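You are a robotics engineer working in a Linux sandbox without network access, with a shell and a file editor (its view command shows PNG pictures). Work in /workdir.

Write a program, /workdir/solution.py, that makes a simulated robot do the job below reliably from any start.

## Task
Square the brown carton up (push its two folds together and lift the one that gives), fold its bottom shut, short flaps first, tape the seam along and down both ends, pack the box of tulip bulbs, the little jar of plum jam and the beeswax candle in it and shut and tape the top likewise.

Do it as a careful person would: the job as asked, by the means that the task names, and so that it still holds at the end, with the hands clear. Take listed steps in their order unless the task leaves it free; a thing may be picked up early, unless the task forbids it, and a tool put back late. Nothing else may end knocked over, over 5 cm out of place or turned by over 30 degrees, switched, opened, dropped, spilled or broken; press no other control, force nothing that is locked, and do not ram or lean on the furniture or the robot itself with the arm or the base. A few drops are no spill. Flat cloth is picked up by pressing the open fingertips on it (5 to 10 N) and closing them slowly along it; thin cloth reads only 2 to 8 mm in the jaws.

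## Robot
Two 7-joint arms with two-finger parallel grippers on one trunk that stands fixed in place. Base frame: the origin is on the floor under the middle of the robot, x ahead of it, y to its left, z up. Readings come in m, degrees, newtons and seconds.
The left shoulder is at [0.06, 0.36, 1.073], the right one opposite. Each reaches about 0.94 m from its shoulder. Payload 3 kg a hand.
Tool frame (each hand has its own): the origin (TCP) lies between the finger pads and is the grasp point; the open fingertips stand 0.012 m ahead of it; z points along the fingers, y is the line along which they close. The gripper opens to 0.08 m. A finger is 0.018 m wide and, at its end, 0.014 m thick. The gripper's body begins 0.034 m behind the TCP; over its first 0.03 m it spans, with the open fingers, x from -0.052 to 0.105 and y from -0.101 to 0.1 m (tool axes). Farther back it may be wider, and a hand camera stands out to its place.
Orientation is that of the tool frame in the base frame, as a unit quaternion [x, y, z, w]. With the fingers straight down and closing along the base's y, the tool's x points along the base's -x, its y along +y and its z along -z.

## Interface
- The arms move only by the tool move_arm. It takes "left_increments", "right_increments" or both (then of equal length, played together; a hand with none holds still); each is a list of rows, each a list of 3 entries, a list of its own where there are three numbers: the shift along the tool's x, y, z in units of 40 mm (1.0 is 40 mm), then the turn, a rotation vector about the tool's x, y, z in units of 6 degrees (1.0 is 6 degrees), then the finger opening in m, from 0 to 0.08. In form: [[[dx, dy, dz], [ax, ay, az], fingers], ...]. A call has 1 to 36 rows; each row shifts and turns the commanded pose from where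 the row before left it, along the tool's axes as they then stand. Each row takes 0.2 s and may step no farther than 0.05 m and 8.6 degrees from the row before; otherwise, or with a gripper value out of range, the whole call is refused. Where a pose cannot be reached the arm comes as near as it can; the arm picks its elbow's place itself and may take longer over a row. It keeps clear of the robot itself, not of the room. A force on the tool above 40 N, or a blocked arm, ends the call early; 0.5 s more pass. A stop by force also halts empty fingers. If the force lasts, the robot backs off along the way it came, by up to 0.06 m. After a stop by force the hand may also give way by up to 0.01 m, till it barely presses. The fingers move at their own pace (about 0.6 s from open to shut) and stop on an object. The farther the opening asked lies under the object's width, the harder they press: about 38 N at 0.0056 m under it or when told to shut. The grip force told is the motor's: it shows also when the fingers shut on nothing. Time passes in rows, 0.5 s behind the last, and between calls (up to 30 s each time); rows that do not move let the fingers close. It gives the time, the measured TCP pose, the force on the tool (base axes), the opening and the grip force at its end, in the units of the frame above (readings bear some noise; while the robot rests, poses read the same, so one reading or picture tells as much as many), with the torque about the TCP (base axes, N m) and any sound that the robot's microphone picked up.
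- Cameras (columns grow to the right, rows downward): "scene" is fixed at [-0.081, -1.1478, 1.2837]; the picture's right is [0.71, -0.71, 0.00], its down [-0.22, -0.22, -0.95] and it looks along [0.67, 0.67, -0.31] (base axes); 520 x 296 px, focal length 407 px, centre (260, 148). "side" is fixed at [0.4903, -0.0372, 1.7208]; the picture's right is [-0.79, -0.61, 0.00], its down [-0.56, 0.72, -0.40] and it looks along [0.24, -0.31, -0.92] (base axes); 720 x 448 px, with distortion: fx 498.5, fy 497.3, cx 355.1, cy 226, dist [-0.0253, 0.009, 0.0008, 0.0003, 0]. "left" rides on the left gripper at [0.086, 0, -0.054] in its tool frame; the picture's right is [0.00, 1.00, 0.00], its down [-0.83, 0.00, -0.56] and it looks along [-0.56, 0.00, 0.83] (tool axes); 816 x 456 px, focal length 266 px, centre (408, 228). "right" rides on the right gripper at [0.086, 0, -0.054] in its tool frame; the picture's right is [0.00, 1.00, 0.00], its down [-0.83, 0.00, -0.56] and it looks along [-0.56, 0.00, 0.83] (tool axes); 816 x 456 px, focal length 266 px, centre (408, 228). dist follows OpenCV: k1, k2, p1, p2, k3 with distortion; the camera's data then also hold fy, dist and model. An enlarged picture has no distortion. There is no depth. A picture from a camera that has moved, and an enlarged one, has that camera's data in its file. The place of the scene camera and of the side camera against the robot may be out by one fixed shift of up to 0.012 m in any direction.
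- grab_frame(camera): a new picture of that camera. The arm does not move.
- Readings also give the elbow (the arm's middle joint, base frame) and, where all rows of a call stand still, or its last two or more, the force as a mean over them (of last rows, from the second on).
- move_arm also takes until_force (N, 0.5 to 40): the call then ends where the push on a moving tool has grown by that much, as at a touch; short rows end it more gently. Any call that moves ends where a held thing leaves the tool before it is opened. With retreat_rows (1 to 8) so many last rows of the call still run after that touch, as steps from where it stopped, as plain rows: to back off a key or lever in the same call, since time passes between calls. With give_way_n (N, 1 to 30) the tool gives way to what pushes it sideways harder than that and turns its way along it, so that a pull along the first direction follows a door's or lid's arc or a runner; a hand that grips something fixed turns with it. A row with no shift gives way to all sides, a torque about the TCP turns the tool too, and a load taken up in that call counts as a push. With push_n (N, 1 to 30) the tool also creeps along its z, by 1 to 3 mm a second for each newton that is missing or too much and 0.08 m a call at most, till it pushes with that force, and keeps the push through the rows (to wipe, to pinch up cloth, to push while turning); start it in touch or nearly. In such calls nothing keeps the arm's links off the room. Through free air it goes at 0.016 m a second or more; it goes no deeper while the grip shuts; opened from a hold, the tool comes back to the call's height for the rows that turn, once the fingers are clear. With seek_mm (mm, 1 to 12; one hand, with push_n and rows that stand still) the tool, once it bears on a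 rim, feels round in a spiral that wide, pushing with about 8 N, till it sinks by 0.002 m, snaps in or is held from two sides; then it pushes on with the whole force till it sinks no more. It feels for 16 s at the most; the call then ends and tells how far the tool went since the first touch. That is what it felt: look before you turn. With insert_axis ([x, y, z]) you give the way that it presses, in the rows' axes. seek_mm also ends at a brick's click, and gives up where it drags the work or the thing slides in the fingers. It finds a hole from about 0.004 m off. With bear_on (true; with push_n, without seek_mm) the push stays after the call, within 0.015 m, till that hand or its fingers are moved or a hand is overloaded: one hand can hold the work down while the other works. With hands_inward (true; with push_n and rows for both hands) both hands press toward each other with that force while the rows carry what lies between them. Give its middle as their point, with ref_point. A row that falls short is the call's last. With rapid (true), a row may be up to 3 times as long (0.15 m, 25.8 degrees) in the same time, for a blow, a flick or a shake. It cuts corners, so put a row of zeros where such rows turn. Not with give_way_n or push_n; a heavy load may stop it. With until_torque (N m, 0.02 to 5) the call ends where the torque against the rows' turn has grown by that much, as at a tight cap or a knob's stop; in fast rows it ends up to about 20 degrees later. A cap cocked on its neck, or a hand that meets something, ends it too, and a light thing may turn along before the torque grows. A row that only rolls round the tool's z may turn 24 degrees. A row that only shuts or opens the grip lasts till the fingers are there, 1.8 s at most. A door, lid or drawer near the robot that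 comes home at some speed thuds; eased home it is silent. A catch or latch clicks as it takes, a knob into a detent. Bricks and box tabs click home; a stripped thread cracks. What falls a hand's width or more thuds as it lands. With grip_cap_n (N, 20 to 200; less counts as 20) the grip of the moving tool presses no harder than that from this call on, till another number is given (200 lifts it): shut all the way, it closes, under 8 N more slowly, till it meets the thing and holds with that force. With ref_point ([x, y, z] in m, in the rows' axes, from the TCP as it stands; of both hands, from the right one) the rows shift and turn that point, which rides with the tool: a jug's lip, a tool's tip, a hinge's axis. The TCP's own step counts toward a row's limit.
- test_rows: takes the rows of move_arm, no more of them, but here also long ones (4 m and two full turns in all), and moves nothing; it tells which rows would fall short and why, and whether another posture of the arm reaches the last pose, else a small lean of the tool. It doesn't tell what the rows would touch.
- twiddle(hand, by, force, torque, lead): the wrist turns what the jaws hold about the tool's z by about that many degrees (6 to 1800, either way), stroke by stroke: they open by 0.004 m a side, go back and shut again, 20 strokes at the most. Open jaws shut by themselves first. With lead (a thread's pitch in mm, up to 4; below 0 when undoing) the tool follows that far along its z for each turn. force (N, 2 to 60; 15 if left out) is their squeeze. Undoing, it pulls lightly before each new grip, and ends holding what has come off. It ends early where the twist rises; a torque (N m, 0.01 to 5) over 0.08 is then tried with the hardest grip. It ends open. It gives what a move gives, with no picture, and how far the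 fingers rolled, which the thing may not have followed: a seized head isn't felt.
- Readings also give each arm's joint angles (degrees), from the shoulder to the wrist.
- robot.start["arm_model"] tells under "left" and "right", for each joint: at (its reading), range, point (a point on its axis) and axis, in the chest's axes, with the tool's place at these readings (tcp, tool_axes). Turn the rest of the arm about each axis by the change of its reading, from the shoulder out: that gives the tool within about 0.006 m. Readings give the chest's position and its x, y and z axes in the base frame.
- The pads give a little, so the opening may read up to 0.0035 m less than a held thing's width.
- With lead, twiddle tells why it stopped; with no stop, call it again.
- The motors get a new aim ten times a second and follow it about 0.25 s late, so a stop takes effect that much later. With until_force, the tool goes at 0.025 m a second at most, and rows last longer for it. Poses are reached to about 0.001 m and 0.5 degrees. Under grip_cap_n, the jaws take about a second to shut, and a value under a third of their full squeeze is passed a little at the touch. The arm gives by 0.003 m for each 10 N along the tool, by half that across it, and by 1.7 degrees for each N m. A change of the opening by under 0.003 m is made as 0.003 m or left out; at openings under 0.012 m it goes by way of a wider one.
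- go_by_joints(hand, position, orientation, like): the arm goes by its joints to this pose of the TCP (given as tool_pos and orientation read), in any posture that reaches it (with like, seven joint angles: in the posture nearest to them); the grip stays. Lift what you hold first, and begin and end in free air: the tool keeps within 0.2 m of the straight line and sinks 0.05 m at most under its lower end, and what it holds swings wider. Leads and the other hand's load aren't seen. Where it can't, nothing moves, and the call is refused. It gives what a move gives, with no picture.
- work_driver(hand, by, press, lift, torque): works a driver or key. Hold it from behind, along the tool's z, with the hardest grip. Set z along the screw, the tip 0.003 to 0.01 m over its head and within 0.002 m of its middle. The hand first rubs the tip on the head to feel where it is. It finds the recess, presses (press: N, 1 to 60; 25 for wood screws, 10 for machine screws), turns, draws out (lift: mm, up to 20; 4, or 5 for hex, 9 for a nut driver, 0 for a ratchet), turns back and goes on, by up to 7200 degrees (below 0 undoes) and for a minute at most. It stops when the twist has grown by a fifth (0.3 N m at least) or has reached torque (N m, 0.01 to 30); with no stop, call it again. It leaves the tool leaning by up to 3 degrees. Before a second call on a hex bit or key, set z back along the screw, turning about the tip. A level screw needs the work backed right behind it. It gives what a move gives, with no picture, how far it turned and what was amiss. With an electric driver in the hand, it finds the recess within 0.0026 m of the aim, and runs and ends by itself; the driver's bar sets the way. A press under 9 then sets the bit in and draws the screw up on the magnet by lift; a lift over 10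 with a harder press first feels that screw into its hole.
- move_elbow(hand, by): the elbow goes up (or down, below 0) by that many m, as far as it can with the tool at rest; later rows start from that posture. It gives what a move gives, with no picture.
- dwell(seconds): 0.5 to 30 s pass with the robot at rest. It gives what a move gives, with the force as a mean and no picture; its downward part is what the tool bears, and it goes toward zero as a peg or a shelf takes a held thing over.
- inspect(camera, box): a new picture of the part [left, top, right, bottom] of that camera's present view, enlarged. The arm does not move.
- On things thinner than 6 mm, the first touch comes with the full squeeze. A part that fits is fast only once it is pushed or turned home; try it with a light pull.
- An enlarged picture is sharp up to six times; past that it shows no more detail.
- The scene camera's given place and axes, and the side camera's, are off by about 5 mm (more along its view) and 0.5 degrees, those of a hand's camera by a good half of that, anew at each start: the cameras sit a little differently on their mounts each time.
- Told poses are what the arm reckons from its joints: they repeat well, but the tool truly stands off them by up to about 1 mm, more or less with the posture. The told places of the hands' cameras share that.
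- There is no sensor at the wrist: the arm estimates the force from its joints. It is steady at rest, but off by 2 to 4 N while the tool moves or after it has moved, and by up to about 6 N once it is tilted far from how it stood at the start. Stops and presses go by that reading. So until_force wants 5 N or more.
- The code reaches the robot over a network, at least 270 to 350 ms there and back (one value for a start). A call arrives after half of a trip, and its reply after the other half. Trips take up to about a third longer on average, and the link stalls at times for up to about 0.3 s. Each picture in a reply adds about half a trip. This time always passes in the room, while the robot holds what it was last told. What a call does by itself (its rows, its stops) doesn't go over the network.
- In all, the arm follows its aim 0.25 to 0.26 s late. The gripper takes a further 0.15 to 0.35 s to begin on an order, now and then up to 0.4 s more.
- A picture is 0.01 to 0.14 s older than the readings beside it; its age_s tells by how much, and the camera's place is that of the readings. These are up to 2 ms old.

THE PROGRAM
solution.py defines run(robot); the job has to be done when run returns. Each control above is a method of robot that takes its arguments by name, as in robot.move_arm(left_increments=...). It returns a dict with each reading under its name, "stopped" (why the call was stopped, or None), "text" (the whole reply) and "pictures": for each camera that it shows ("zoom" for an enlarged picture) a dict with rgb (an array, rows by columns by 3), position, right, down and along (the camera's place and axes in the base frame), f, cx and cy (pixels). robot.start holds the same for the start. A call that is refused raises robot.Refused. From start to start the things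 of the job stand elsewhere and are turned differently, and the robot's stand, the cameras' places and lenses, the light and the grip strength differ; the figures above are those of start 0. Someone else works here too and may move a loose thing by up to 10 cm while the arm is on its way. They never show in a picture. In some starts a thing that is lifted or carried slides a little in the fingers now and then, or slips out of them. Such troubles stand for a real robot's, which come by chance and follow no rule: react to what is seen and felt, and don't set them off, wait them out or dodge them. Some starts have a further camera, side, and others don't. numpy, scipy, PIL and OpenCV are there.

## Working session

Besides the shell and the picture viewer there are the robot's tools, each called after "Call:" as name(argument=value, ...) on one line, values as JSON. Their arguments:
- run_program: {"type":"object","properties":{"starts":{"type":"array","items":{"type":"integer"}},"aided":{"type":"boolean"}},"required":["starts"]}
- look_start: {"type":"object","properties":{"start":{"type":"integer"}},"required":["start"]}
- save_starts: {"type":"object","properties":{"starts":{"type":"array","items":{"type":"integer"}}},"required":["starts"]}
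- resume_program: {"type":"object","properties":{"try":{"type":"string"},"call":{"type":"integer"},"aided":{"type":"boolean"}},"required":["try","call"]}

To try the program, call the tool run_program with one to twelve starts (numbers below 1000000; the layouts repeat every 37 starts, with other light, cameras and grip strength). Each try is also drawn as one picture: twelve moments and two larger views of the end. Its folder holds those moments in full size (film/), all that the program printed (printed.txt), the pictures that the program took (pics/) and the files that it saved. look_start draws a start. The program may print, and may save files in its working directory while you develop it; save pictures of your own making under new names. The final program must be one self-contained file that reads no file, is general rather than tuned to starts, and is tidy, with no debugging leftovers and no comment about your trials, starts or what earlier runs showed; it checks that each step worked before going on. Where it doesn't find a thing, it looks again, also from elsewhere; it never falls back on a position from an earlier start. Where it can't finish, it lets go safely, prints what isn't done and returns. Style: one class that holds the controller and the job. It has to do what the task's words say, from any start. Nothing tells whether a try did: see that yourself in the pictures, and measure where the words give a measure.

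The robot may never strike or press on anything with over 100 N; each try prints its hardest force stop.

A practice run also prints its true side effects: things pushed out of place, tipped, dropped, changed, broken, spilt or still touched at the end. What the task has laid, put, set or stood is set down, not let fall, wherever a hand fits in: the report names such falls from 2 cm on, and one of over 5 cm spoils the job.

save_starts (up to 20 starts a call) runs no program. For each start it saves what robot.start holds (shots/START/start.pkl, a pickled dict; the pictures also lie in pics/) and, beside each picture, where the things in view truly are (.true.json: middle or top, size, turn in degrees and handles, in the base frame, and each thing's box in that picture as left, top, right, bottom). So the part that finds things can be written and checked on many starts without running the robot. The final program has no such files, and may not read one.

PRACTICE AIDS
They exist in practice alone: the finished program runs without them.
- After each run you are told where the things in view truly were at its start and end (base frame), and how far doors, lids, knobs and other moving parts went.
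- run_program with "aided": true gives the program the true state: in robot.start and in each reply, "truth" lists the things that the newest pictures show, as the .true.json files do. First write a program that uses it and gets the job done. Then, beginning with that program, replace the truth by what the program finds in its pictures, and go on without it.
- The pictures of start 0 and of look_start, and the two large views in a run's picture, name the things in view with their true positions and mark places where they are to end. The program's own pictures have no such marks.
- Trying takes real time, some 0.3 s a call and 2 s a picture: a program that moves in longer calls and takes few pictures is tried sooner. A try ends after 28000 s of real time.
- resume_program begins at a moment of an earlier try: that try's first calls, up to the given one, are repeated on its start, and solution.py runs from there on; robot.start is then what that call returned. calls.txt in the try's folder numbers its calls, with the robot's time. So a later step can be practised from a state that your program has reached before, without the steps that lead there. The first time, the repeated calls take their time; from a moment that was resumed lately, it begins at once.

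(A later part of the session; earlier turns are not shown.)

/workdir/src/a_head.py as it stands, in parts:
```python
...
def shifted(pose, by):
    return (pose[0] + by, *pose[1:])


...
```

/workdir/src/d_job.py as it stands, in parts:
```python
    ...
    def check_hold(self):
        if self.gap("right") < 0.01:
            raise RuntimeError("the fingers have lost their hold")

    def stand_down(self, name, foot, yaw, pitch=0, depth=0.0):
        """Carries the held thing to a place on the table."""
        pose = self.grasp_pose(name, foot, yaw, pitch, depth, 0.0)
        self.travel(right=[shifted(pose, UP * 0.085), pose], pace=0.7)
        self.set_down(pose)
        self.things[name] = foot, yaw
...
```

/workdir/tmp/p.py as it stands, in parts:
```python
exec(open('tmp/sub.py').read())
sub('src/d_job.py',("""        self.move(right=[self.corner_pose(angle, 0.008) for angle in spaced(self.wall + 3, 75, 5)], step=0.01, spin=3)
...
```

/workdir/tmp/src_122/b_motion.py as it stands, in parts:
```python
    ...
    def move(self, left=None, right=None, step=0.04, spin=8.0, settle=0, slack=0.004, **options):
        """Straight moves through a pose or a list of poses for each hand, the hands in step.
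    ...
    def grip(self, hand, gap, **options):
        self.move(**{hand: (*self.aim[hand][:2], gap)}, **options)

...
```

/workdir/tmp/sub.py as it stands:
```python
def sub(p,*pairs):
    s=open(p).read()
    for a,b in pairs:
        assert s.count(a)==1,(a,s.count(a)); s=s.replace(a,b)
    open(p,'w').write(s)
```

Call:
resume_program(try="122_start150", call=38, aided=true)

```text
start 150: the program ran to its end; ended at 147 s after 3 calls; force stops 1, the hardest at 40 N; side effects: pc candle is still touched; picture: runs/126_start150/film.png
truly, at the start (base frame, m): brown carton middle [0.647, -0.246, 0.772], turned -82.0 degrees; box of tulip bulbs middle [0.613, -0.058, 0.791], turned -90.0 degrees; brown carton inside top [0.605, -0.252, 0.843], turned -82.0 degrees; little jar of plum jam middle [0.656, -0.539, 0.804], turned -124.0 degrees; beeswax candle middle [0.707, -0.074, 0.797], turned -84.0 degrees; brown carton back bottom flap middle [0.583, -0.396, 0.781], turned to 0.0 degrees (shut 90.0, open 0.0); brown carton right bottom flap middle [0.592, -0.426, 0.774], turned to -0.0 degrees (shut 90.0, open 0.0); brown carton front bottom flap middle [0.564, -0.258, 0.772], turned to 0.0 degrees (shut 90.0, open 0.0); brown carton back wall middle [0.666, -0.385, 0.781], turned to 178.0 degrees (shut 90.0, open 0.0); brown carton right wall middle [0.671, -0.415, 0.774], turned to 2.0 degrees (shut 90.0, open 0.0); brown carton left bottom flap middle [0.563, -0.228, 0.778], turned to 0.0 degrees (shut 90.0, open 0.0); brown carton left wall middle [0.643, -0.216, 0.778], turned to 2.0 degrees (shut 90.0, open 0.0); brown carton back top flap middle [0.749, -0.373, 0.781], turned to 0.0 degrees (shut 90.0, open 0.0); light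 swift arm middle [0.602, -0.475, 0.679], turned -90.0 degrees
truly, at the end (base frame, m): brown carton middle [0.647, -0.246, 0.772], turned -82.0 degrees; box of tulip bulbs middle [0.59, -0.641, 0.791], turned -90.0 degrees; brown carton inside top [0.605, -0.252, 0.843], turned -82.0 degrees; little jar of plum jam middle [0.656, -0.539, 0.804], turned -124.0 degrees; beeswax candle middle [0.706, -0.075, 0.797], turned -84.0 degrees; brown carton left top flap middle [0.722, -0.205, 0.778], turned to 0.0 degrees (shut 90.0, open 0.0); brown carton left wall middle [0.643, -0.216, 0.778], turned to 2.0 degrees (shut 90.0, open 0.0); brown carton front top flap middle [0.73, -0.234, 0.772], turned to 0.0 degrees (shut 90.0, open 0.0); brown carton left bottom flap middle [0.563, -0.228, 0.778], turned to 0.0 degrees (shut 90.0, open 0.0); brown carton front bottom flap middle [0.564, -0.258, 0.772], turned to 0.0 degrees (shut 90.0, open 0.0); checked napkin middle [0.969, 0.066, 0.807], its own corners [[1.05, -0.029, 0.783], [0.895, 0.105, 0.775], [1.008, 0.147, 0.775], [1.03, 0.123, 0.775]], 23% lying open; brown carton back top flap middle [0.749, -0.373, 0.781], turned to 0.0 degrees (shut 90.0, open 0.0); swift foot middle [0.642, -0.06, 0.553], turned -180.0 degrees; brown carton back wall middle [0.666, -0.385, 0.781], turned to 178.0 degrees (shut 90.0, open 0.0); linen tray middle [0.99, 0.065, 0.781], turned -90.0 degrees; brown carton right wall middle [0.671, -0.415, 0.774], turned to 2.0 degrees (shut 90.0, open 0.0)
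truly, parts that move: brown carton back bottom flap turns from 90 (shut) to 0 (open) degrees: 0 at the start, 0 to 0 on the way, 0 at the end; brown carton right bottom flap turns from 90 (shut) to 0 (open) degrees: -0 at the start, -0 to -0 on the way, -0 at the end; brown carton front bottom flap turns from 90 (shut) to 0 (open) degrees: 0 at the start, 0 to 0 on the way, 0 at the end; brown carton back wall turns from 90 (shut) to 0 (open) degrees: 178 at the start, 178 to 178 on the way, 178 at the end; brown carton right wall turns from 90 (shut) to 0 (open) degrees: 2 at the start, 2 to 2 on the way, 2 at the end; brown carton left bottom flap turns from 90 (shut) to 0 (open) degrees: 0 at the start, 0 to 0 on the way, 0 at the end; brown carton left wall turns from 90 (shut) to 0 (open) degrees: 2 at the start, 2 to 2 on the way, 2 at the end; brown carton back top flap turns from 90 (shut) to 0 (open) degrees: 0 at the start, 0 to 0 on the way, 0 at the end
[([0.707, -0.074, 0.797], 0)] [0.7048, -0.0731, 0.8161] [0.863, -0.499, 0.062, 0.035] [-1.0, -1.0, 2.4] 0.0798 None
[([0.707, -0.074, 0.797], 0)] None None None None None
[([0.706, -0.075, 0.797], 0)] [0.7046, -0.0731, 0.8161] [0.864, -0.499, 0.061, 0.035] [0.2, -0.2, 1.2] 0.0473 stopped in row 1 (right hand): the force on the tool passed its limit at 40 N (the readings are from after the stop); the commanded pose is now the measured one
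[([0.706, -0.075, 0.797], 0)] None None None None None
```

```bash
cd /workdir; sed -n '/def take_stock/,$p' src/b_motion.py
```

```text
    def take_stock(self, hands):
        """Counts further moves from where the hands really are."""
        self.aim.update({hand: (*self.pose(hand), self.aim[hand][2]) for hand in hands})

    def hover(self, left=None, right=None, step=0.03, **options):
        """A move that ends at rest in free air, where the aim is set right; a load bends the wrist, though."""
        self.move(left, right, step, settle=1, **options)
        for hand in by_hand(left, right):
            position, rotation = self.pose(hand)
            self.aim[hand] = position, self.aim[hand][1] if hand == "right" and self.held else rotation, self.aim[hand][2]

    def travel(self, left=None, right=None, pace=1.0):
        """A move through free air; two hands keep far enough apart to turn.

        Of a list of poses it goes to the first, in a posture that suits the others as well.
        """
        ways = by_hand(left, right)
        start = len(ways) == 2 and apart(self.aim["left"], self.aim["right"])
        end = len(ways) == 2 and apart(ways["left"][0], ways["right"][0])
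        if start:
            self.move(*start, slack=0.05)
        if end:
            self.swing({hand: [pose] + ways[hand] for hand, pose in zip(HANDS, end)}, pace)
            self.hover(ways["left"][0], ways["right"][0], slack=0.03)
        else:
            self.swing(ways, pace)

    def swing(self, ways, pace):
        """Goes along the joints, so that the wrists wind the right way round."""
        parts, curves, postures, count = np.linspace(0, 1, 25), {}, {}, 2
        for hand, (goal, *then) in ways.items():
            start, end = self.joints(hand), self.posture(hand, goal, then)[1]
            positions, rotations = map(np.array, zip(*[self.forward(hand, start + (end - start) * part)[:2] for part in parts]))
            for pose, index, share in ((self.aim[hand], 0, 1 - parts), (goal, -1, parts)):
                positions += np.outer(share, pose[0] - positions[index])
                twist = Rotation.from_matrix(pose[1] @ rotations[index].T).as_rotvec()
                rotations = Rotation.from_rotvec(np.outer(share, twist)).as_matrix() @ rotations
            positions[:, 2] = np.maximum(positions[:, 2], np.linspace(positions[0, 2], positions[-1, 2], 25))
            poses = list(zip(positions, rotations))
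            rows = max(self.rows_between(*pair, 0.05 * pace, 8.5 * pace) for pair in zip(poses, poses[1:]))
            count = max(count, int(np.ceil(25 * rows)))
            curves[hand], postures[hand] = (positions, Slerp(parts, Rotation.from_matrix(rotations)), goal[2]), end
        times = np.linspace(0, 1, count + 1)[1:]
        try:
            self.hover(step=0.05, spin=8.59, slack=0.03, **{
                hand: [(np.array([np.interp(t, parts, column) for column in positions.T]), slerp(t).as_matrix(), gap) for t in times]
                for hand, (positions, slerp, gap) in curves.items()})
        except RuntimeError:
            if self.state["stopped"]:
                raise
            for hand, way in ways.items():
                self.by_joints(hand, way[0], postures[hand])

    def by_joints(self, hand, pose, joints):
        """The robot's own way to a pose and a posture."""
        self.state = self.robot.go_by_joints(hand=hand, position=pose[0].tolist(), like=np.degrees(joints).tolist(),
                                             orientation=Rotation.from_matrix(pose[1]).as_quat().tolist())
        self.take_stock([hand])
        if self.state["stopped"]:
            raise RuntimeError(self.state["stopped"])

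    def grip(self, hand, gap, **options):
        self.move(**{hand: (*self.aim[hand][:2], gap)}, **options)

    def rise(self, height, hands=HANDS):
        """Lifts the hands straight up till their TCPs are this high over the table, or the arms are stretched."""
        lifts = {hand: TABLE + height - self.aim[hand][0][2] for hand in hands}
        ways = {hand: shifted(self.aim[hand], UP * lift) for hand, lift in lifts.items() if lift > 0.005}
        if ways:
            self.move(**ways, slack=1.0)

    @staticmethod
    def rest_pose(hand):
        position = {"left": [0.45, 0.30, TABLE + 0.33], "right": [0.53, -0.48, TABLE + 0.33]}[hand]
        return np.array(position), frame(-UP, heading(180)), OPEN
```

```bash
cd /workdir; sed -n '/def rows_between/,/def take_stock/p' src/b_motion.py; sed -n '/def pack/,/def steps/p' src/d_job.py; grep -n "self.grip(\|self.held" src/d_job.py | cut -c1-140
```

```text
    def rows_between(start, end, step, spin):
        return max(np.linalg.norm(end[0] - start[0]) / step, angle_between(start[1], end[1]) / spin)

    def move(self, left=None, right=None, step=0.04, spin=8.0, settle=0, slack=0.004, **options):
        """Straight moves through a pose or a list of poses for each hand, the hands in step.

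        A row goes `step` m and `spin` degrees at most, and a stretched arm may fall short by `slack`.
        Returns whether it ended at an asked-for touch.
        """
        given = by_hand(left, right)
        length = max(map(len, given.values()))
        ways = {hand: [self.aim[hand]] + way + way[-1:] * (length - len(way)) for hand, way in given.items()}
        path = {hand: [] for hand in ways}
        for i in range(length):
            count = max(1, int(np.ceil(max(self.rows_between(*way[i:i + 2], step, spin) for way in ways.values()) - 1e-6)))
            for hand, way in ways.items():
                (start, rotation, _), (end, final, gap) = way[i:i + 2]
                twist = Rotation.from_matrix(rotation.T @ final).as_rotvec()
                path[hand] += [(start + (end - start) * part, rotation @ Rotation.from_rotvec(twist * part).as_matrix(), gap)
                               for part in np.arange(1, count + 1) / count]
        return self.play({hand: poses + poses[-1:] * settle for hand, poses in path.items()}, slack, options)

    def rows(self, hand, poses):
        return [[(before[1].T @ (after[0] - before[0]) / 0.04).tolist(),
                 (np.degrees(Rotation.from_matrix(before[1].T @ after[1]).as_rotvec()) / 6).tolist(), float(after[2])]
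                for before, after in zip([self.aim[hand]] + poses, poses)]

    def in_reach(self, hand, poses):
        return "fall short" not in self.robot.test_rows(**{hand + "_increments": self.rows(hand, poses)})["text"]

    def play(self, path, slack, options):
        total = len(next(iter(path.values())))
        for first in range(0, total, 36):
            rows = {hand + "_increments": self.rows(hand, poses[first:first + 36]) for hand, poses in path.items()}
            self.state = self.robot.move_arm(**rows, **options)
            text, stop = self.state["text"], self.state["stopped"]
            self.aim.update({hand: poses[first:first + 36][-1] for hand, poses in path.items()})
            if stop:
                self.take_stock(HANDS)
                if "as was asked" in stop:
                    return True
                if "left the tool" in stop and self.held is None:
                    done = first + int(re.search(r"row (\d+)", stop).group(1)) - 1
                    return self.move(**{hand: poses[min(done, total - 1):] for hand, poses in path.items()}, **options)
                raise RuntimeError(stop)
            if "out of reach" in text:
                short = max(np.linalg.norm(self.pose(hand)[0] - self.aim[hand][0]) for hand in path)
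                self.take_stock([hand for hand in path if hand + " hand out of reach" in text])
                if short > slack:
                    raise RuntimeError("a pose was out of reach")
        return False

    def take_stock(self, hands):
    def pack(self, name):
        along, across, bearing, roll, pitch, depth = PACKING[name]

        def inside(height):
            half_n = self.shape(name)[1]
            inward = np.sign(along) * max(0.0, half_n - SHAPES[name][1])
            foot = self.middle + self.a * (along - inward) + self.n * across + UP * (FLOOR + half_n * abs(np.sin(np.radians(roll))))
            position, rotation, _ = self.grasp_pose(name, np.zeros(3), self.yaw + bearing, pitch, depth)
            tilt = turn(heading(self.yaw + bearing), roll)
            return foot + tilt @ position + UP * height, tilt @ rotation, 0.0

        if name in self.packed:
            return
        self.travel(left=(self.middle + self.n * 0.26 + UP * 0.24, leaning(self.n, 10, self.n), OPEN))
        if self.best_grasp(name, *self.things[name], [pitch], depth)[0] > 1.8:
            self.put_aside(name)
        self.pick(name, [pitch], depth)
        self.rise(0.21, ["right"])
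        self.travel(right=[inside(0.16), inside(0)], pace=0.6)
        self.find_carton(HANDS)
        self.hover(right=inside(0.15))
        self.set_down(inside(0))
        self.move(right=shifted(self.aim["right"], UP * 0.05), step=0.01)
        self.stow(name)
        self.view_carton()

    def stow(self, name):
        self.packed.add(name)
        del self.things[name]

    # ---------------------------------------------------------------- the job

    def steps(self):
60:                    self.grip("right", HANDLE + 0.003)
62:                self.grip("right", 0.0, grip_cap_n=200 if name == GUN else 20)
64:                    self.held, self.grasp = name, (name, pitch, depth)
68:                self.grip("right", 0.06 if name == GUN else OPEN)
78:        self.held = None
79:        self.grip("right", min(OPEN, self.gap("right") + 0.014))
211:        self.grip("right", 0.0, grip_cap_n=40)
225:        self.grip("right", 0.0, grip_cap_n=20)
230:        self.grip("right", 0.05)
320:        self.grip("right", self.corner_pose(self.wall, 0.0)[2])
457:            self.grip("right", 0.0, grip_cap_n=20)
459:            self.grip("right", 0.04)
792:        self.grip("right", self.aim["right"][2], settle=4)
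794:            self.held = None
795:        if self.held is None:
801:        if self.held == GUN and self.aim["right"][1][2, 2] > -0.5:
805:        if self.held:
807:            self.stand_down(self.held, *self.things[self.held], *self.grasp[1:])
```

```bash
cd /workdir; cat > tmp/e.py <<'E'
exec(open('tmp/sub.py').read())
sub('src/d_job.py',
('''        if self.gap("right") < 0.01:
            self.held = None
        if self.held is None:
            if self.clamping:
''','''        if self.gap("right") < 0.01:
            self.held = None
        elif self.held is None and self.aim["right"][2] == 0:       # shut on something that was not yet taken up properly
            self.move(right=shifted(self.aim["right"], UP * (TABLE + 0.02 - self.aim["right"][0][2])), step=0.01, slack=0.1, until_force=5)
            self.grip("right", min(OPEN, self.gap("right") + 0.014))
        if self.held is None:
            if self.clamping:
'''))
E
python3 tmp/e.py; grep -n "clamping" src/d_job.py; sed -n '/def clamp_pose/,/def stands/p' src/d_job.py;  sed -n '/^class Dev/,/def go/p' src/z_dev.py | head -40
```

```text
374:        self.clamping = False
381:        self.clamping = found > aimed + 0.004
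382:        if not self.clamping:
799:            if self.clamping:
801:                self.clamping = False
    def clamp_pose(point, inward, toward, tilt, gap):
        """Fingertips flat on a wall at `point`, the fingers tilted `toward` a direction along it."""
        tilt = np.radians(tilt)
        rotation = frame(inward * np.cos(tilt) + toward * np.sin(tilt), -toward)
        return by_tip(point - inward * 0.009 * abs(np.sin(tilt)), rotation, gap)

    def carry(self, clamp, lift, squeeze, count=19):
        """Takes the carton between both hands along clamp(side, part, squeeze), part from 0 to 1."""
        def hands(part, press, height=0.0):
            return [shifted(clamp(side, part, press), UP * height) for side in (-1, 1)]

        parts = np.linspace(0, 1, count)
        self.travel(*together(hands(0, -0.05, 0.14), *[hands(part, 0, lift(part)) for part in parts[::3]]))
        self.hover(*together(hands(0, -0.04), hands(0, -0.012)))
        self.move(*hands(0, squeeze), step=0.004, settle=2)
        self.check_clamp()
        self.move(*hands(0, squeeze, lift(0)), step=0.01)
        self.move(*together(*[hands(part, squeeze, lift(part)) for part in parts[1:]]), step=0.02, spin=5, settle=1)
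        self.check_clamp()
        self.move(*hands(1, squeeze, -0.001), step=0.004, settle=1)
        self.clamping = False
        self.move(*hands(1, -0.03), step=0.01)
        self.move(*hands(1, -0.06, 0.2), slack=0.05)

    def check_clamp(self):
        """The carton keeps the hands farther apart than they are aimed. That shows better than the forces do."""
        found, aimed = (np.linalg.norm(pose("left")[0] - pose("right")[0]) for pose in (self.pose, self.aim.get))
        self.clamping = found > aimed + 0.004
        if not self.clamping:
            raise RuntimeError("the carton is not between the hands")

    def stand_bottom_up(self):
        """Tips the squared tube onto its top flaps."""
        def clamp(side, part, squeeze):
            swing = np.radians(self.wall)
            start = self.middle + self.a * SHORT_WALL / 2 * (np.cos(swing) - 1) + UP * (0.003 + SHORT_WALL / 2 * np.sin(swing))
            a = heading(self.yaw + (STAND_YAW - self.yaw) * part)
            tipped = turn(a, -90 * part)
            point = start + (WORK_PLACE + UP * 0.118 - start) * part + tipped @ (UP + a / np.tan(swing)) * 0.02
            return self.clamp_pose(point + side * a * (HALF_A + CARD / 2 - squeeze), -side * a, tipped @ turn(a, 40) @ -UP, 10, 0.035)

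        if self.rim is None:
            self.carry(clamp, lambda part: np.interp(part, [0, 1 / 3, 2 / 3, 1], [0.03, 0.06, 0.05, 0.02]), 0.004)
            self.stands(STAND_YAW, RIM_BOTTOM_UP)

    def turn_over(self):
        """Turns the carton end over end onto its taped bottom."""
        def clamp(side, part, squeeze):
            start, n = self.middle + UP * 0.108, heading(self.yaw + (TAPE_YAW - self.yaw) * part + 90)
            point = start + (WORK_PLACE + UP * 0.063 - start) * part - side * n * (HALF_N + CARD / 2 - squeeze)
            return self.clamp_pose(point, side * n, turn(n, 180 * part) @ UP, np.interp(part, [0, 1 / 3, 2 / 3, 1], [-14, -6, 6, 14]), 0.05)

        if self.rim == RIM_BOTTOM_UP:
            self.carry(clamp, lambda part: np.interp(part, np.arange(7) / 6, [0.022, 0.075, 0.087, 0.085, 0.082, 0.07, 0.022]), 0.005)
            self.stands(TAPE_YAW, RIM_UPRIGHT)

    def stands(self, yaw, rim):
class Dev(CartonPacker):
    def __init__(s, robot):
        s.f = open("log.txt", "w"); s.pf = open("looks.jsonl", "w"); s.calls = 0; s.T = {}; s.tag = ""; s.first = 0; s.t0 = time.time()
        s.seen(robot.start)
        if SAVED:
            s.__dict__.update(pickle.loads(base64.b64decode(SAVED))); s.robot = Proxy(robot, s); s.__dict__.setdefault("prop", 0.0)
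            if FIRST is not None: s.first = FIRST
            if "left_tool_pos" in robot.start: s.state = robot.start
            if s.__dict__.pop("fresh", 0): s.aim = {h: (*s.pose(h), OPEN) for h in HANDS}; s.view_carton(); s.survey()
        else: CartonPacker.__init__(s, Proxy(robot, s))
    def out(s, *a): print(*a, file=s.f, flush=True)
    def seen(s, r):
        tr = r.get("truth") or []
        s.now = {t["name"]: t for t in (tr["things"] if isinstance(tr, dict) else tr)}; s.T.update(s.now)
    def summary(s):
        T = s.now; o = ""
        if "brown carton" in T: t = T["brown carton"]; o += "(%s) y%s t%s " % (" ".join("%.0f" % (1000 * x) for x in t["centre"]), t["yaw"], t["tilt"])
        g = lambda n: "%.0f" % T["brown carton " + n]["now"] if "brown carton " + n in T else "?"
        o += "w" + (g("left wall") if g("left wall") != "?" else g("right wall"))
        e = "top" if s.rim == RIM_UPRIGHT else "bottom"
        return o + " " + e[0] + "[" + " ".join(g("%s %s flap" % (k, e)) for k in ("left", "right", "front", "back")) + "]"
    def note(s, name, kw, r):
        s.calls += 1; before = dict(s.T); s.seen(r)
        for k, t in s.now.items():
            if k in before and "centre" in t and k != TN.get(s.held) and "carton " not in k and (k != "brown carton" or name != "move_arm" or "swing" in [f.name for f in traceback.extract_stack()]):
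                d = np.linalg.norm(np.array(t["centre"]) - before[k]["centre"])
                if d > 0.012: s.out("JUMP", k, before[k]["centre"], before[k].get("yaw"), t["centre"], t.get("yaw"), t.get("tilt"))
        who = [f.name for f in traceback.extract_stack()[:-2] if f.name not in ("call", "play", "move", "run", "work", "<lambda>", "<module>", "go", "_run_code", "_run_module_as_main", "hover", "look", "<listcomp>")][-2:]
        f = lambda v, k, n: " ".join(("%." + str(n) + "f") % (x * k) for x in v)
        o = "#%d t%.0f %s" % (s.calls, r.get("t", -1), ">".join(who))
        if name == "move_arm":
            for h in HANDS:
                if h + "_increments" in kw: o += " |%s p(%s) F(%s) g%.1f" % (h[0].upper(), f(r[h + "_tool_pos"], 1000, 0), f(r[h + "_wrist_force"], 1, 0), 1000 * r[h + "_finger_gap"])
            if r["stopped"]: o += " STOP " + str(r["stopped"])[11:90]
            ex = [l for l in r["text"].split("\n") if l and not l.startswith(("left_", "right_", "t:", "chest", "stopped in", "stops so far")) and "joints allow" not in l and "mean" not in l]
            if ex: o += " TXT " + " / ".join(ex)[:200]
            if s.held and TN[s.held] in s.now:
                t = s.now[TN[s.held]]; Rm = Rotation.from_quat(r["right_orientation"]).as_matrix(); P = np.array(r["right_tool_pos"])
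                o += " HELD(%s)" % f(Rm.T @ (np.array(t["centre"]) - P), 1000, 0) + ("h(%s)" % f(Rm.T @ (np.array(t["handles"][0]) - P), 1000, 0) if "handles" in t else "") + "t%s G%.0f T(%s)" % (t["tilt"], r["right_gripper_force"], f(Rm.T @ r["right_torque"], 1, 2))
            if s.now: o += " >> " + s.summary()
```

Call:
save_starts(starts=[150])

```text
shots/150: start.pkl, pics/000_scene.true.json, pics/000_right.true.json, pics/000_left.true.json, pics/000_side.true.json
```

```bash
cd /workdir && ls src tmp/final_* && wc -l src/* && ls tmp/reg_* && wc -l tmp/reg_*.txt && grep -c WRONG tmp/reg_old.txt tmp/reg_new2.txt; grep WRONG tmp/reg_new2.txt; ps aux | grep t_reg | head
```

```text
tmp/final_1.py
tmp/final_2.py
tmp/final_3.py
tmp/final_4.py
tmp/final_5.py

src:
a_head.py
a_sight.py
a_start.py
b_motion.py
c_vision.py
d_job.py
z_dev.py
   167 src/a_head.py
   279 src/a_sight.py
    24 src/a_start.py
   199 src/b_motion.py
   195 src/c_vision.py
   837 src/d_job.py
   116 src/z_dev.py
  1817 total
tmp/reg_new.txt
tmp/reg_new2.txt
tmp/reg_old.txt
  158 tmp/reg_new.txt
   70 tmp/reg_new2.txt
  158 tmp/reg_old.txt
  386 total
tmp/reg_old.txt:2
tmp/reg_new2.txt:1
116_start147 207 fit_near tape_gun 90 WRONG e0.37 t0.70 d125
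agent    22078  0.0  0.0   4320  2680 ?        S    02:09   0:00 grep t_reg
```

```bash
cd /workdir && diff -r tmp/src_122 src
```

```text
diff -r tmp/src_122/a_head.py src/a_head.py
52c52,53
< PLATE = (0.0125, -0.009, 0.057, 0.058, 0.0525, 0.03)    # face down, the gun looks mirrored, with this on top
---
> # Face down, the gun looks mirrored, with its plate on top: the plate's corners from the gun's middle.
> PLATE = np.array([(x, y, 0.029) for x, y in ((-0.038, -0.032), (0.097, -0.046), (0.139, -0.057), (0.146, -0.047), (0.068, 0.023), (-0.038, 0.023))])
54,55c55,56
< TINTS = {TULIPS: [((-0.75, 0.12, -0.6), (0.25, 0.2, 0.8))], GUN: [((-0.9, -0.4, -0.6), (0.3, 0.17, 0.8))],
<          CANDLE: [((0.02, 0.54, -0.3), (0.15, 0.17, 0.6))],
---
> TINTS = {TULIPS: [((-0.75, 0.12, -0.6), (0.25, 0.2, 0.8))], CANDLE: [((0.02, 0.54, -0.3), (0.15, 0.17, 0.6))],
>          GUN: [((-0.9, -0.4, -0.6), (0.3, 0.17, 0.8)), ((-0.58, -0.22, -0.7), (0.15, 0.08, 0.5))],
64c65
< GUN_RESTS = {0: (0, 0.029), 90: (6.4, 0.0455), 180: (4, 0.027), 270: (21.5, 0.0497)}
---
> GUN_RESTS = {0: (0, 0.029), 90: (6.4, 0.0455), 180: (2, 0.028), 270: (21.5, 0.0497)}
diff -r tmp/src_122/a_sight.py src/a_sight.py
197,198c197,198
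< def thing_parts(name, roll, values, floor=0.0):
<     """Each part of a loose thing as a box, with whether it is round. Values: x, y, yaw and, if it is propped up, by how much."""
---
> def thing_frame(name, roll, values, floor):
>     """The middle and the axes of a loose thing. Values: x, y, yaw and, if it is propped up, by how much."""
204a205,210
>     return middle, rotation
> 
> 
> def thing_parts(name, roll, values, floor=0.0):
>     """Each part of a loose thing as a box, with whether it is round."""
>     middle, rotation = thing_frame(name, roll, values, floor)
206c212,220
<              len(size) == 1) for x, y, low, high, *size in PARTS[name] + [PLATE] * (roll == 180)]
---
>              len(size) == 1) for x, y, low, high, *size in PARTS[name]]
> 
> 
> def tinted_boxes(name, roll, values, floor):
>     """The parts of a loose thing that show its colour. Face down, the gun's plate leaves only a strip of its hub free."""
>     boxes = [box for box, _ in thing_parts(name, roll, values, floor)[:2]]
>     if roll == 180:
>         boxes[1] = np.vstack([boxes[1][0] + 0.66 * boxes[1][2], boxes[1][1:] * [[0.7], [0.3], [1]]])
>     return boxes
213a228,232
>         if roll == 180:
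>             middle, rotation = thing_frame(name, roll, values, floor)
>             corners, half = middle + PLATE @ rotation.T, rotation[:, 2] * 0.0005
>             lines.append(np.stack([corners, np.roll(corners, 1, axis=0)], axis=1))
>             boxes += [[(p + r) / 2 - half, (p - q) / 2, (r - q) / 2, half] for p, q, r in corners[[(5, 0, 1), (1, 3, 4)], :]]
224,226c243,245
< def all_in_view(views, parts):
<     """Whether some of each part shows."""
<     return all(any(sample(view.free, project(view, filling([box]))).any() for view in views) for box, _ in parts)
---
> def all_in_view(views, boxes):
>     """Whether some of each box shows."""
>     return all(any(sample(view.free, project(view, filling([box]))).any() for view in views) for box in boxes)
243c262
<     ring[:, 2] = TABLE
---
>     ring[:, 2] -= np.abs(boxes[0][1:, 2]).sum()
diff -r tmp/src_122/c_vision.py src/c_vision.py
40c40
<             boxes = [box for box, _ in thing_parts(name, roll, np.r_[0, 0, 0, prop], floor)[:2]]
---
>             boxes = tinted_boxes(name, roll, np.r_[0, 0, 0, prop], floor)
47c47
<             guesses = [(values, False) for values in guesses if all_in_view(views, thing_parts(name, roll, values, floor)[:2])]
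---
>             guesses = [(values, False) for values in guesses if all_in_view(views, tinted_boxes(name, roll, values, floor))]
57c57
<                 tint = tint_share(views, TINTS[name], filling([box for box, _ in thing_parts(name, roll, values, floor)[:2]]))
---
>                 tint = tint_share(views, TINTS[name], filling(tinted_boxes(name, roll, values, floor)))
diff -r tmp/src_122/d_job.py src/d_job.py
180c180
<         """Presses the fingertips on the gun's roll and draws it to the free spot beside the carton."""
---
>         """Presses the fingertips on the gun's roll, or on the plate over it, and draws it to the free spot beside the carton."""
182,183c182,184
<             height = (0.0536 if self.rolls[GUN] % 180 else 0.028) + 0.009 * np.sin(np.radians(lean)) + 0.008
<             return by_tip(self.hub(foot, yaw) + UP * height, leaning(heading(toward), lean, heading(toward + camera)), 0.015)
---
>             height, gap = (0.0536, 0.015) if self.rolls[GUN] % 180 else (0.028, 0.04)
>             top = self.hub(foot, yaw) + heading(yaw + 90) * 0.018 * (self.rolls[GUN] == 180) + UP * height
>             return by_tip(top + UP * (0.009 * np.sin(np.radians(lean)) + 0.008), leaning(heading(toward), lean, heading(toward + camera)), gap)
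187c188,189
<             twist, away = np.clip(wrap(-yaw, 180), -70, 70), TURN_PLACE + (0.03, -0.01, 0) - foot
---
>             twist = np.clip(wrap(-yaw, 180), -70, 70)
>             away = TURN_PLACE + heading(-90) * 0.01 + heading(yaw + twist) * 0.03 - foot
792a795,797
>         elif self.held is None and self.aim["right"][2] == 0:       # shut on something that was not yet taken up properly
>             self.move(right=shifted(self.aim["right"], UP * (TABLE + 0.02 - self.aim["right"][0][2])), step=0.01, slack=0.1, until_force=5)
>             self.grip("right", min(OPEN, self.gap("right") + 0.014))
```

```bash
cd /workdir && paste -d'|' <(head -70 tmp/reg_old.txt) <(head -70 tmp/reg_new2.txt) | awk -F'|' '{split($1,a," "); split($2,b," "); if (a[6]!=b[6]) print}'; grep WRONG tmp/reg_old.txt; grep -n "100_start104" tmp/reg_new2.txt tmp/reg_old.txt
```

```text
121_start138 430 fit_near tape_gun 90 ok e0.49 t0.43 d2|124_start159 364 fit_near tape_gun 176 miss 
116_start147 207 fit_near tape_gun 90 WRONG e0.35 t0.73 d124|120_start100 4 survey box_of_tulip_bulbs 0 ok e0.60 t0.34 d3
116_start147 216 survey tape_gun 90 miss |120_start100 4 survey jar_of_plum_jam 0 ok e0.46 t0.41 d1
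107_start122 5 survey box_of_tulip_bulbs 0 ok e0.64 t0.36 d1|116_start147 207 fit_near tape_gun 90 WRONG e0.37 t0.70 d125
107_start122 5 survey jar_of_plum_jam 0 ok e0.40 t0.42 d1|116_start147 216 survey tape_gun 90 miss 
107_start122 5 survey beeswax_candle 0 ok e0.62 t0.51 d1|116_start147 219 survey tape_gun 90 miss 
100_start105 423 survey tape_gun 90 miss |100_start105 4 survey beeswax_candle 0 ok e0.65 t0.53 d2
100_start105 433 fit_near tape_gun 90 miss |100_start105 354 fit_near tape_gun 90 ok e0.50 t0.21 d1
100_start105 471 survey tape_gun 90 miss |100_start105 380 fit_near tape_gun 90 ok e0.42 t0.21 d1
100_start105 474 survey tape_gun 90 ok e0.46 t0.25 d2|100_start105 423 survey tape_gun 90 miss 
100_start104 5 survey box_of_tulip_bulbs 0 ok e0.57 t0.32 d1|100_start105 433 fit_near tape_gun 90 miss 
100_start103 5 survey box_of_tulip_bulbs 0 ok e0.50 t0.34 d1|100_start105 471 survey tape_gun 90 miss 
116_start147 207 fit_near tape_gun 90 WRONG e0.35 t0.73 d124
090_start27 299 survey jar_of_plum_jam 90 WRONG e0.34 t0.30 d30
tmp/reg_old.txt:64:100_start104 5 survey box_of_tulip_bulbs 0 ok e0.57 t0.32 d1
tmp/reg_old.txt:65:100_start104 5 survey jar_of_plum_jam 0 ok e0.45 t0.40 d4
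tmp/reg_old.txt:66:100_start104 5 survey beeswax_candle 0 ok e0.61 t0.55 d1
tmp/reg_old.txt:67:100_start104 5 survey tape_gun 0 ok e0.44 t0.51 d1
```

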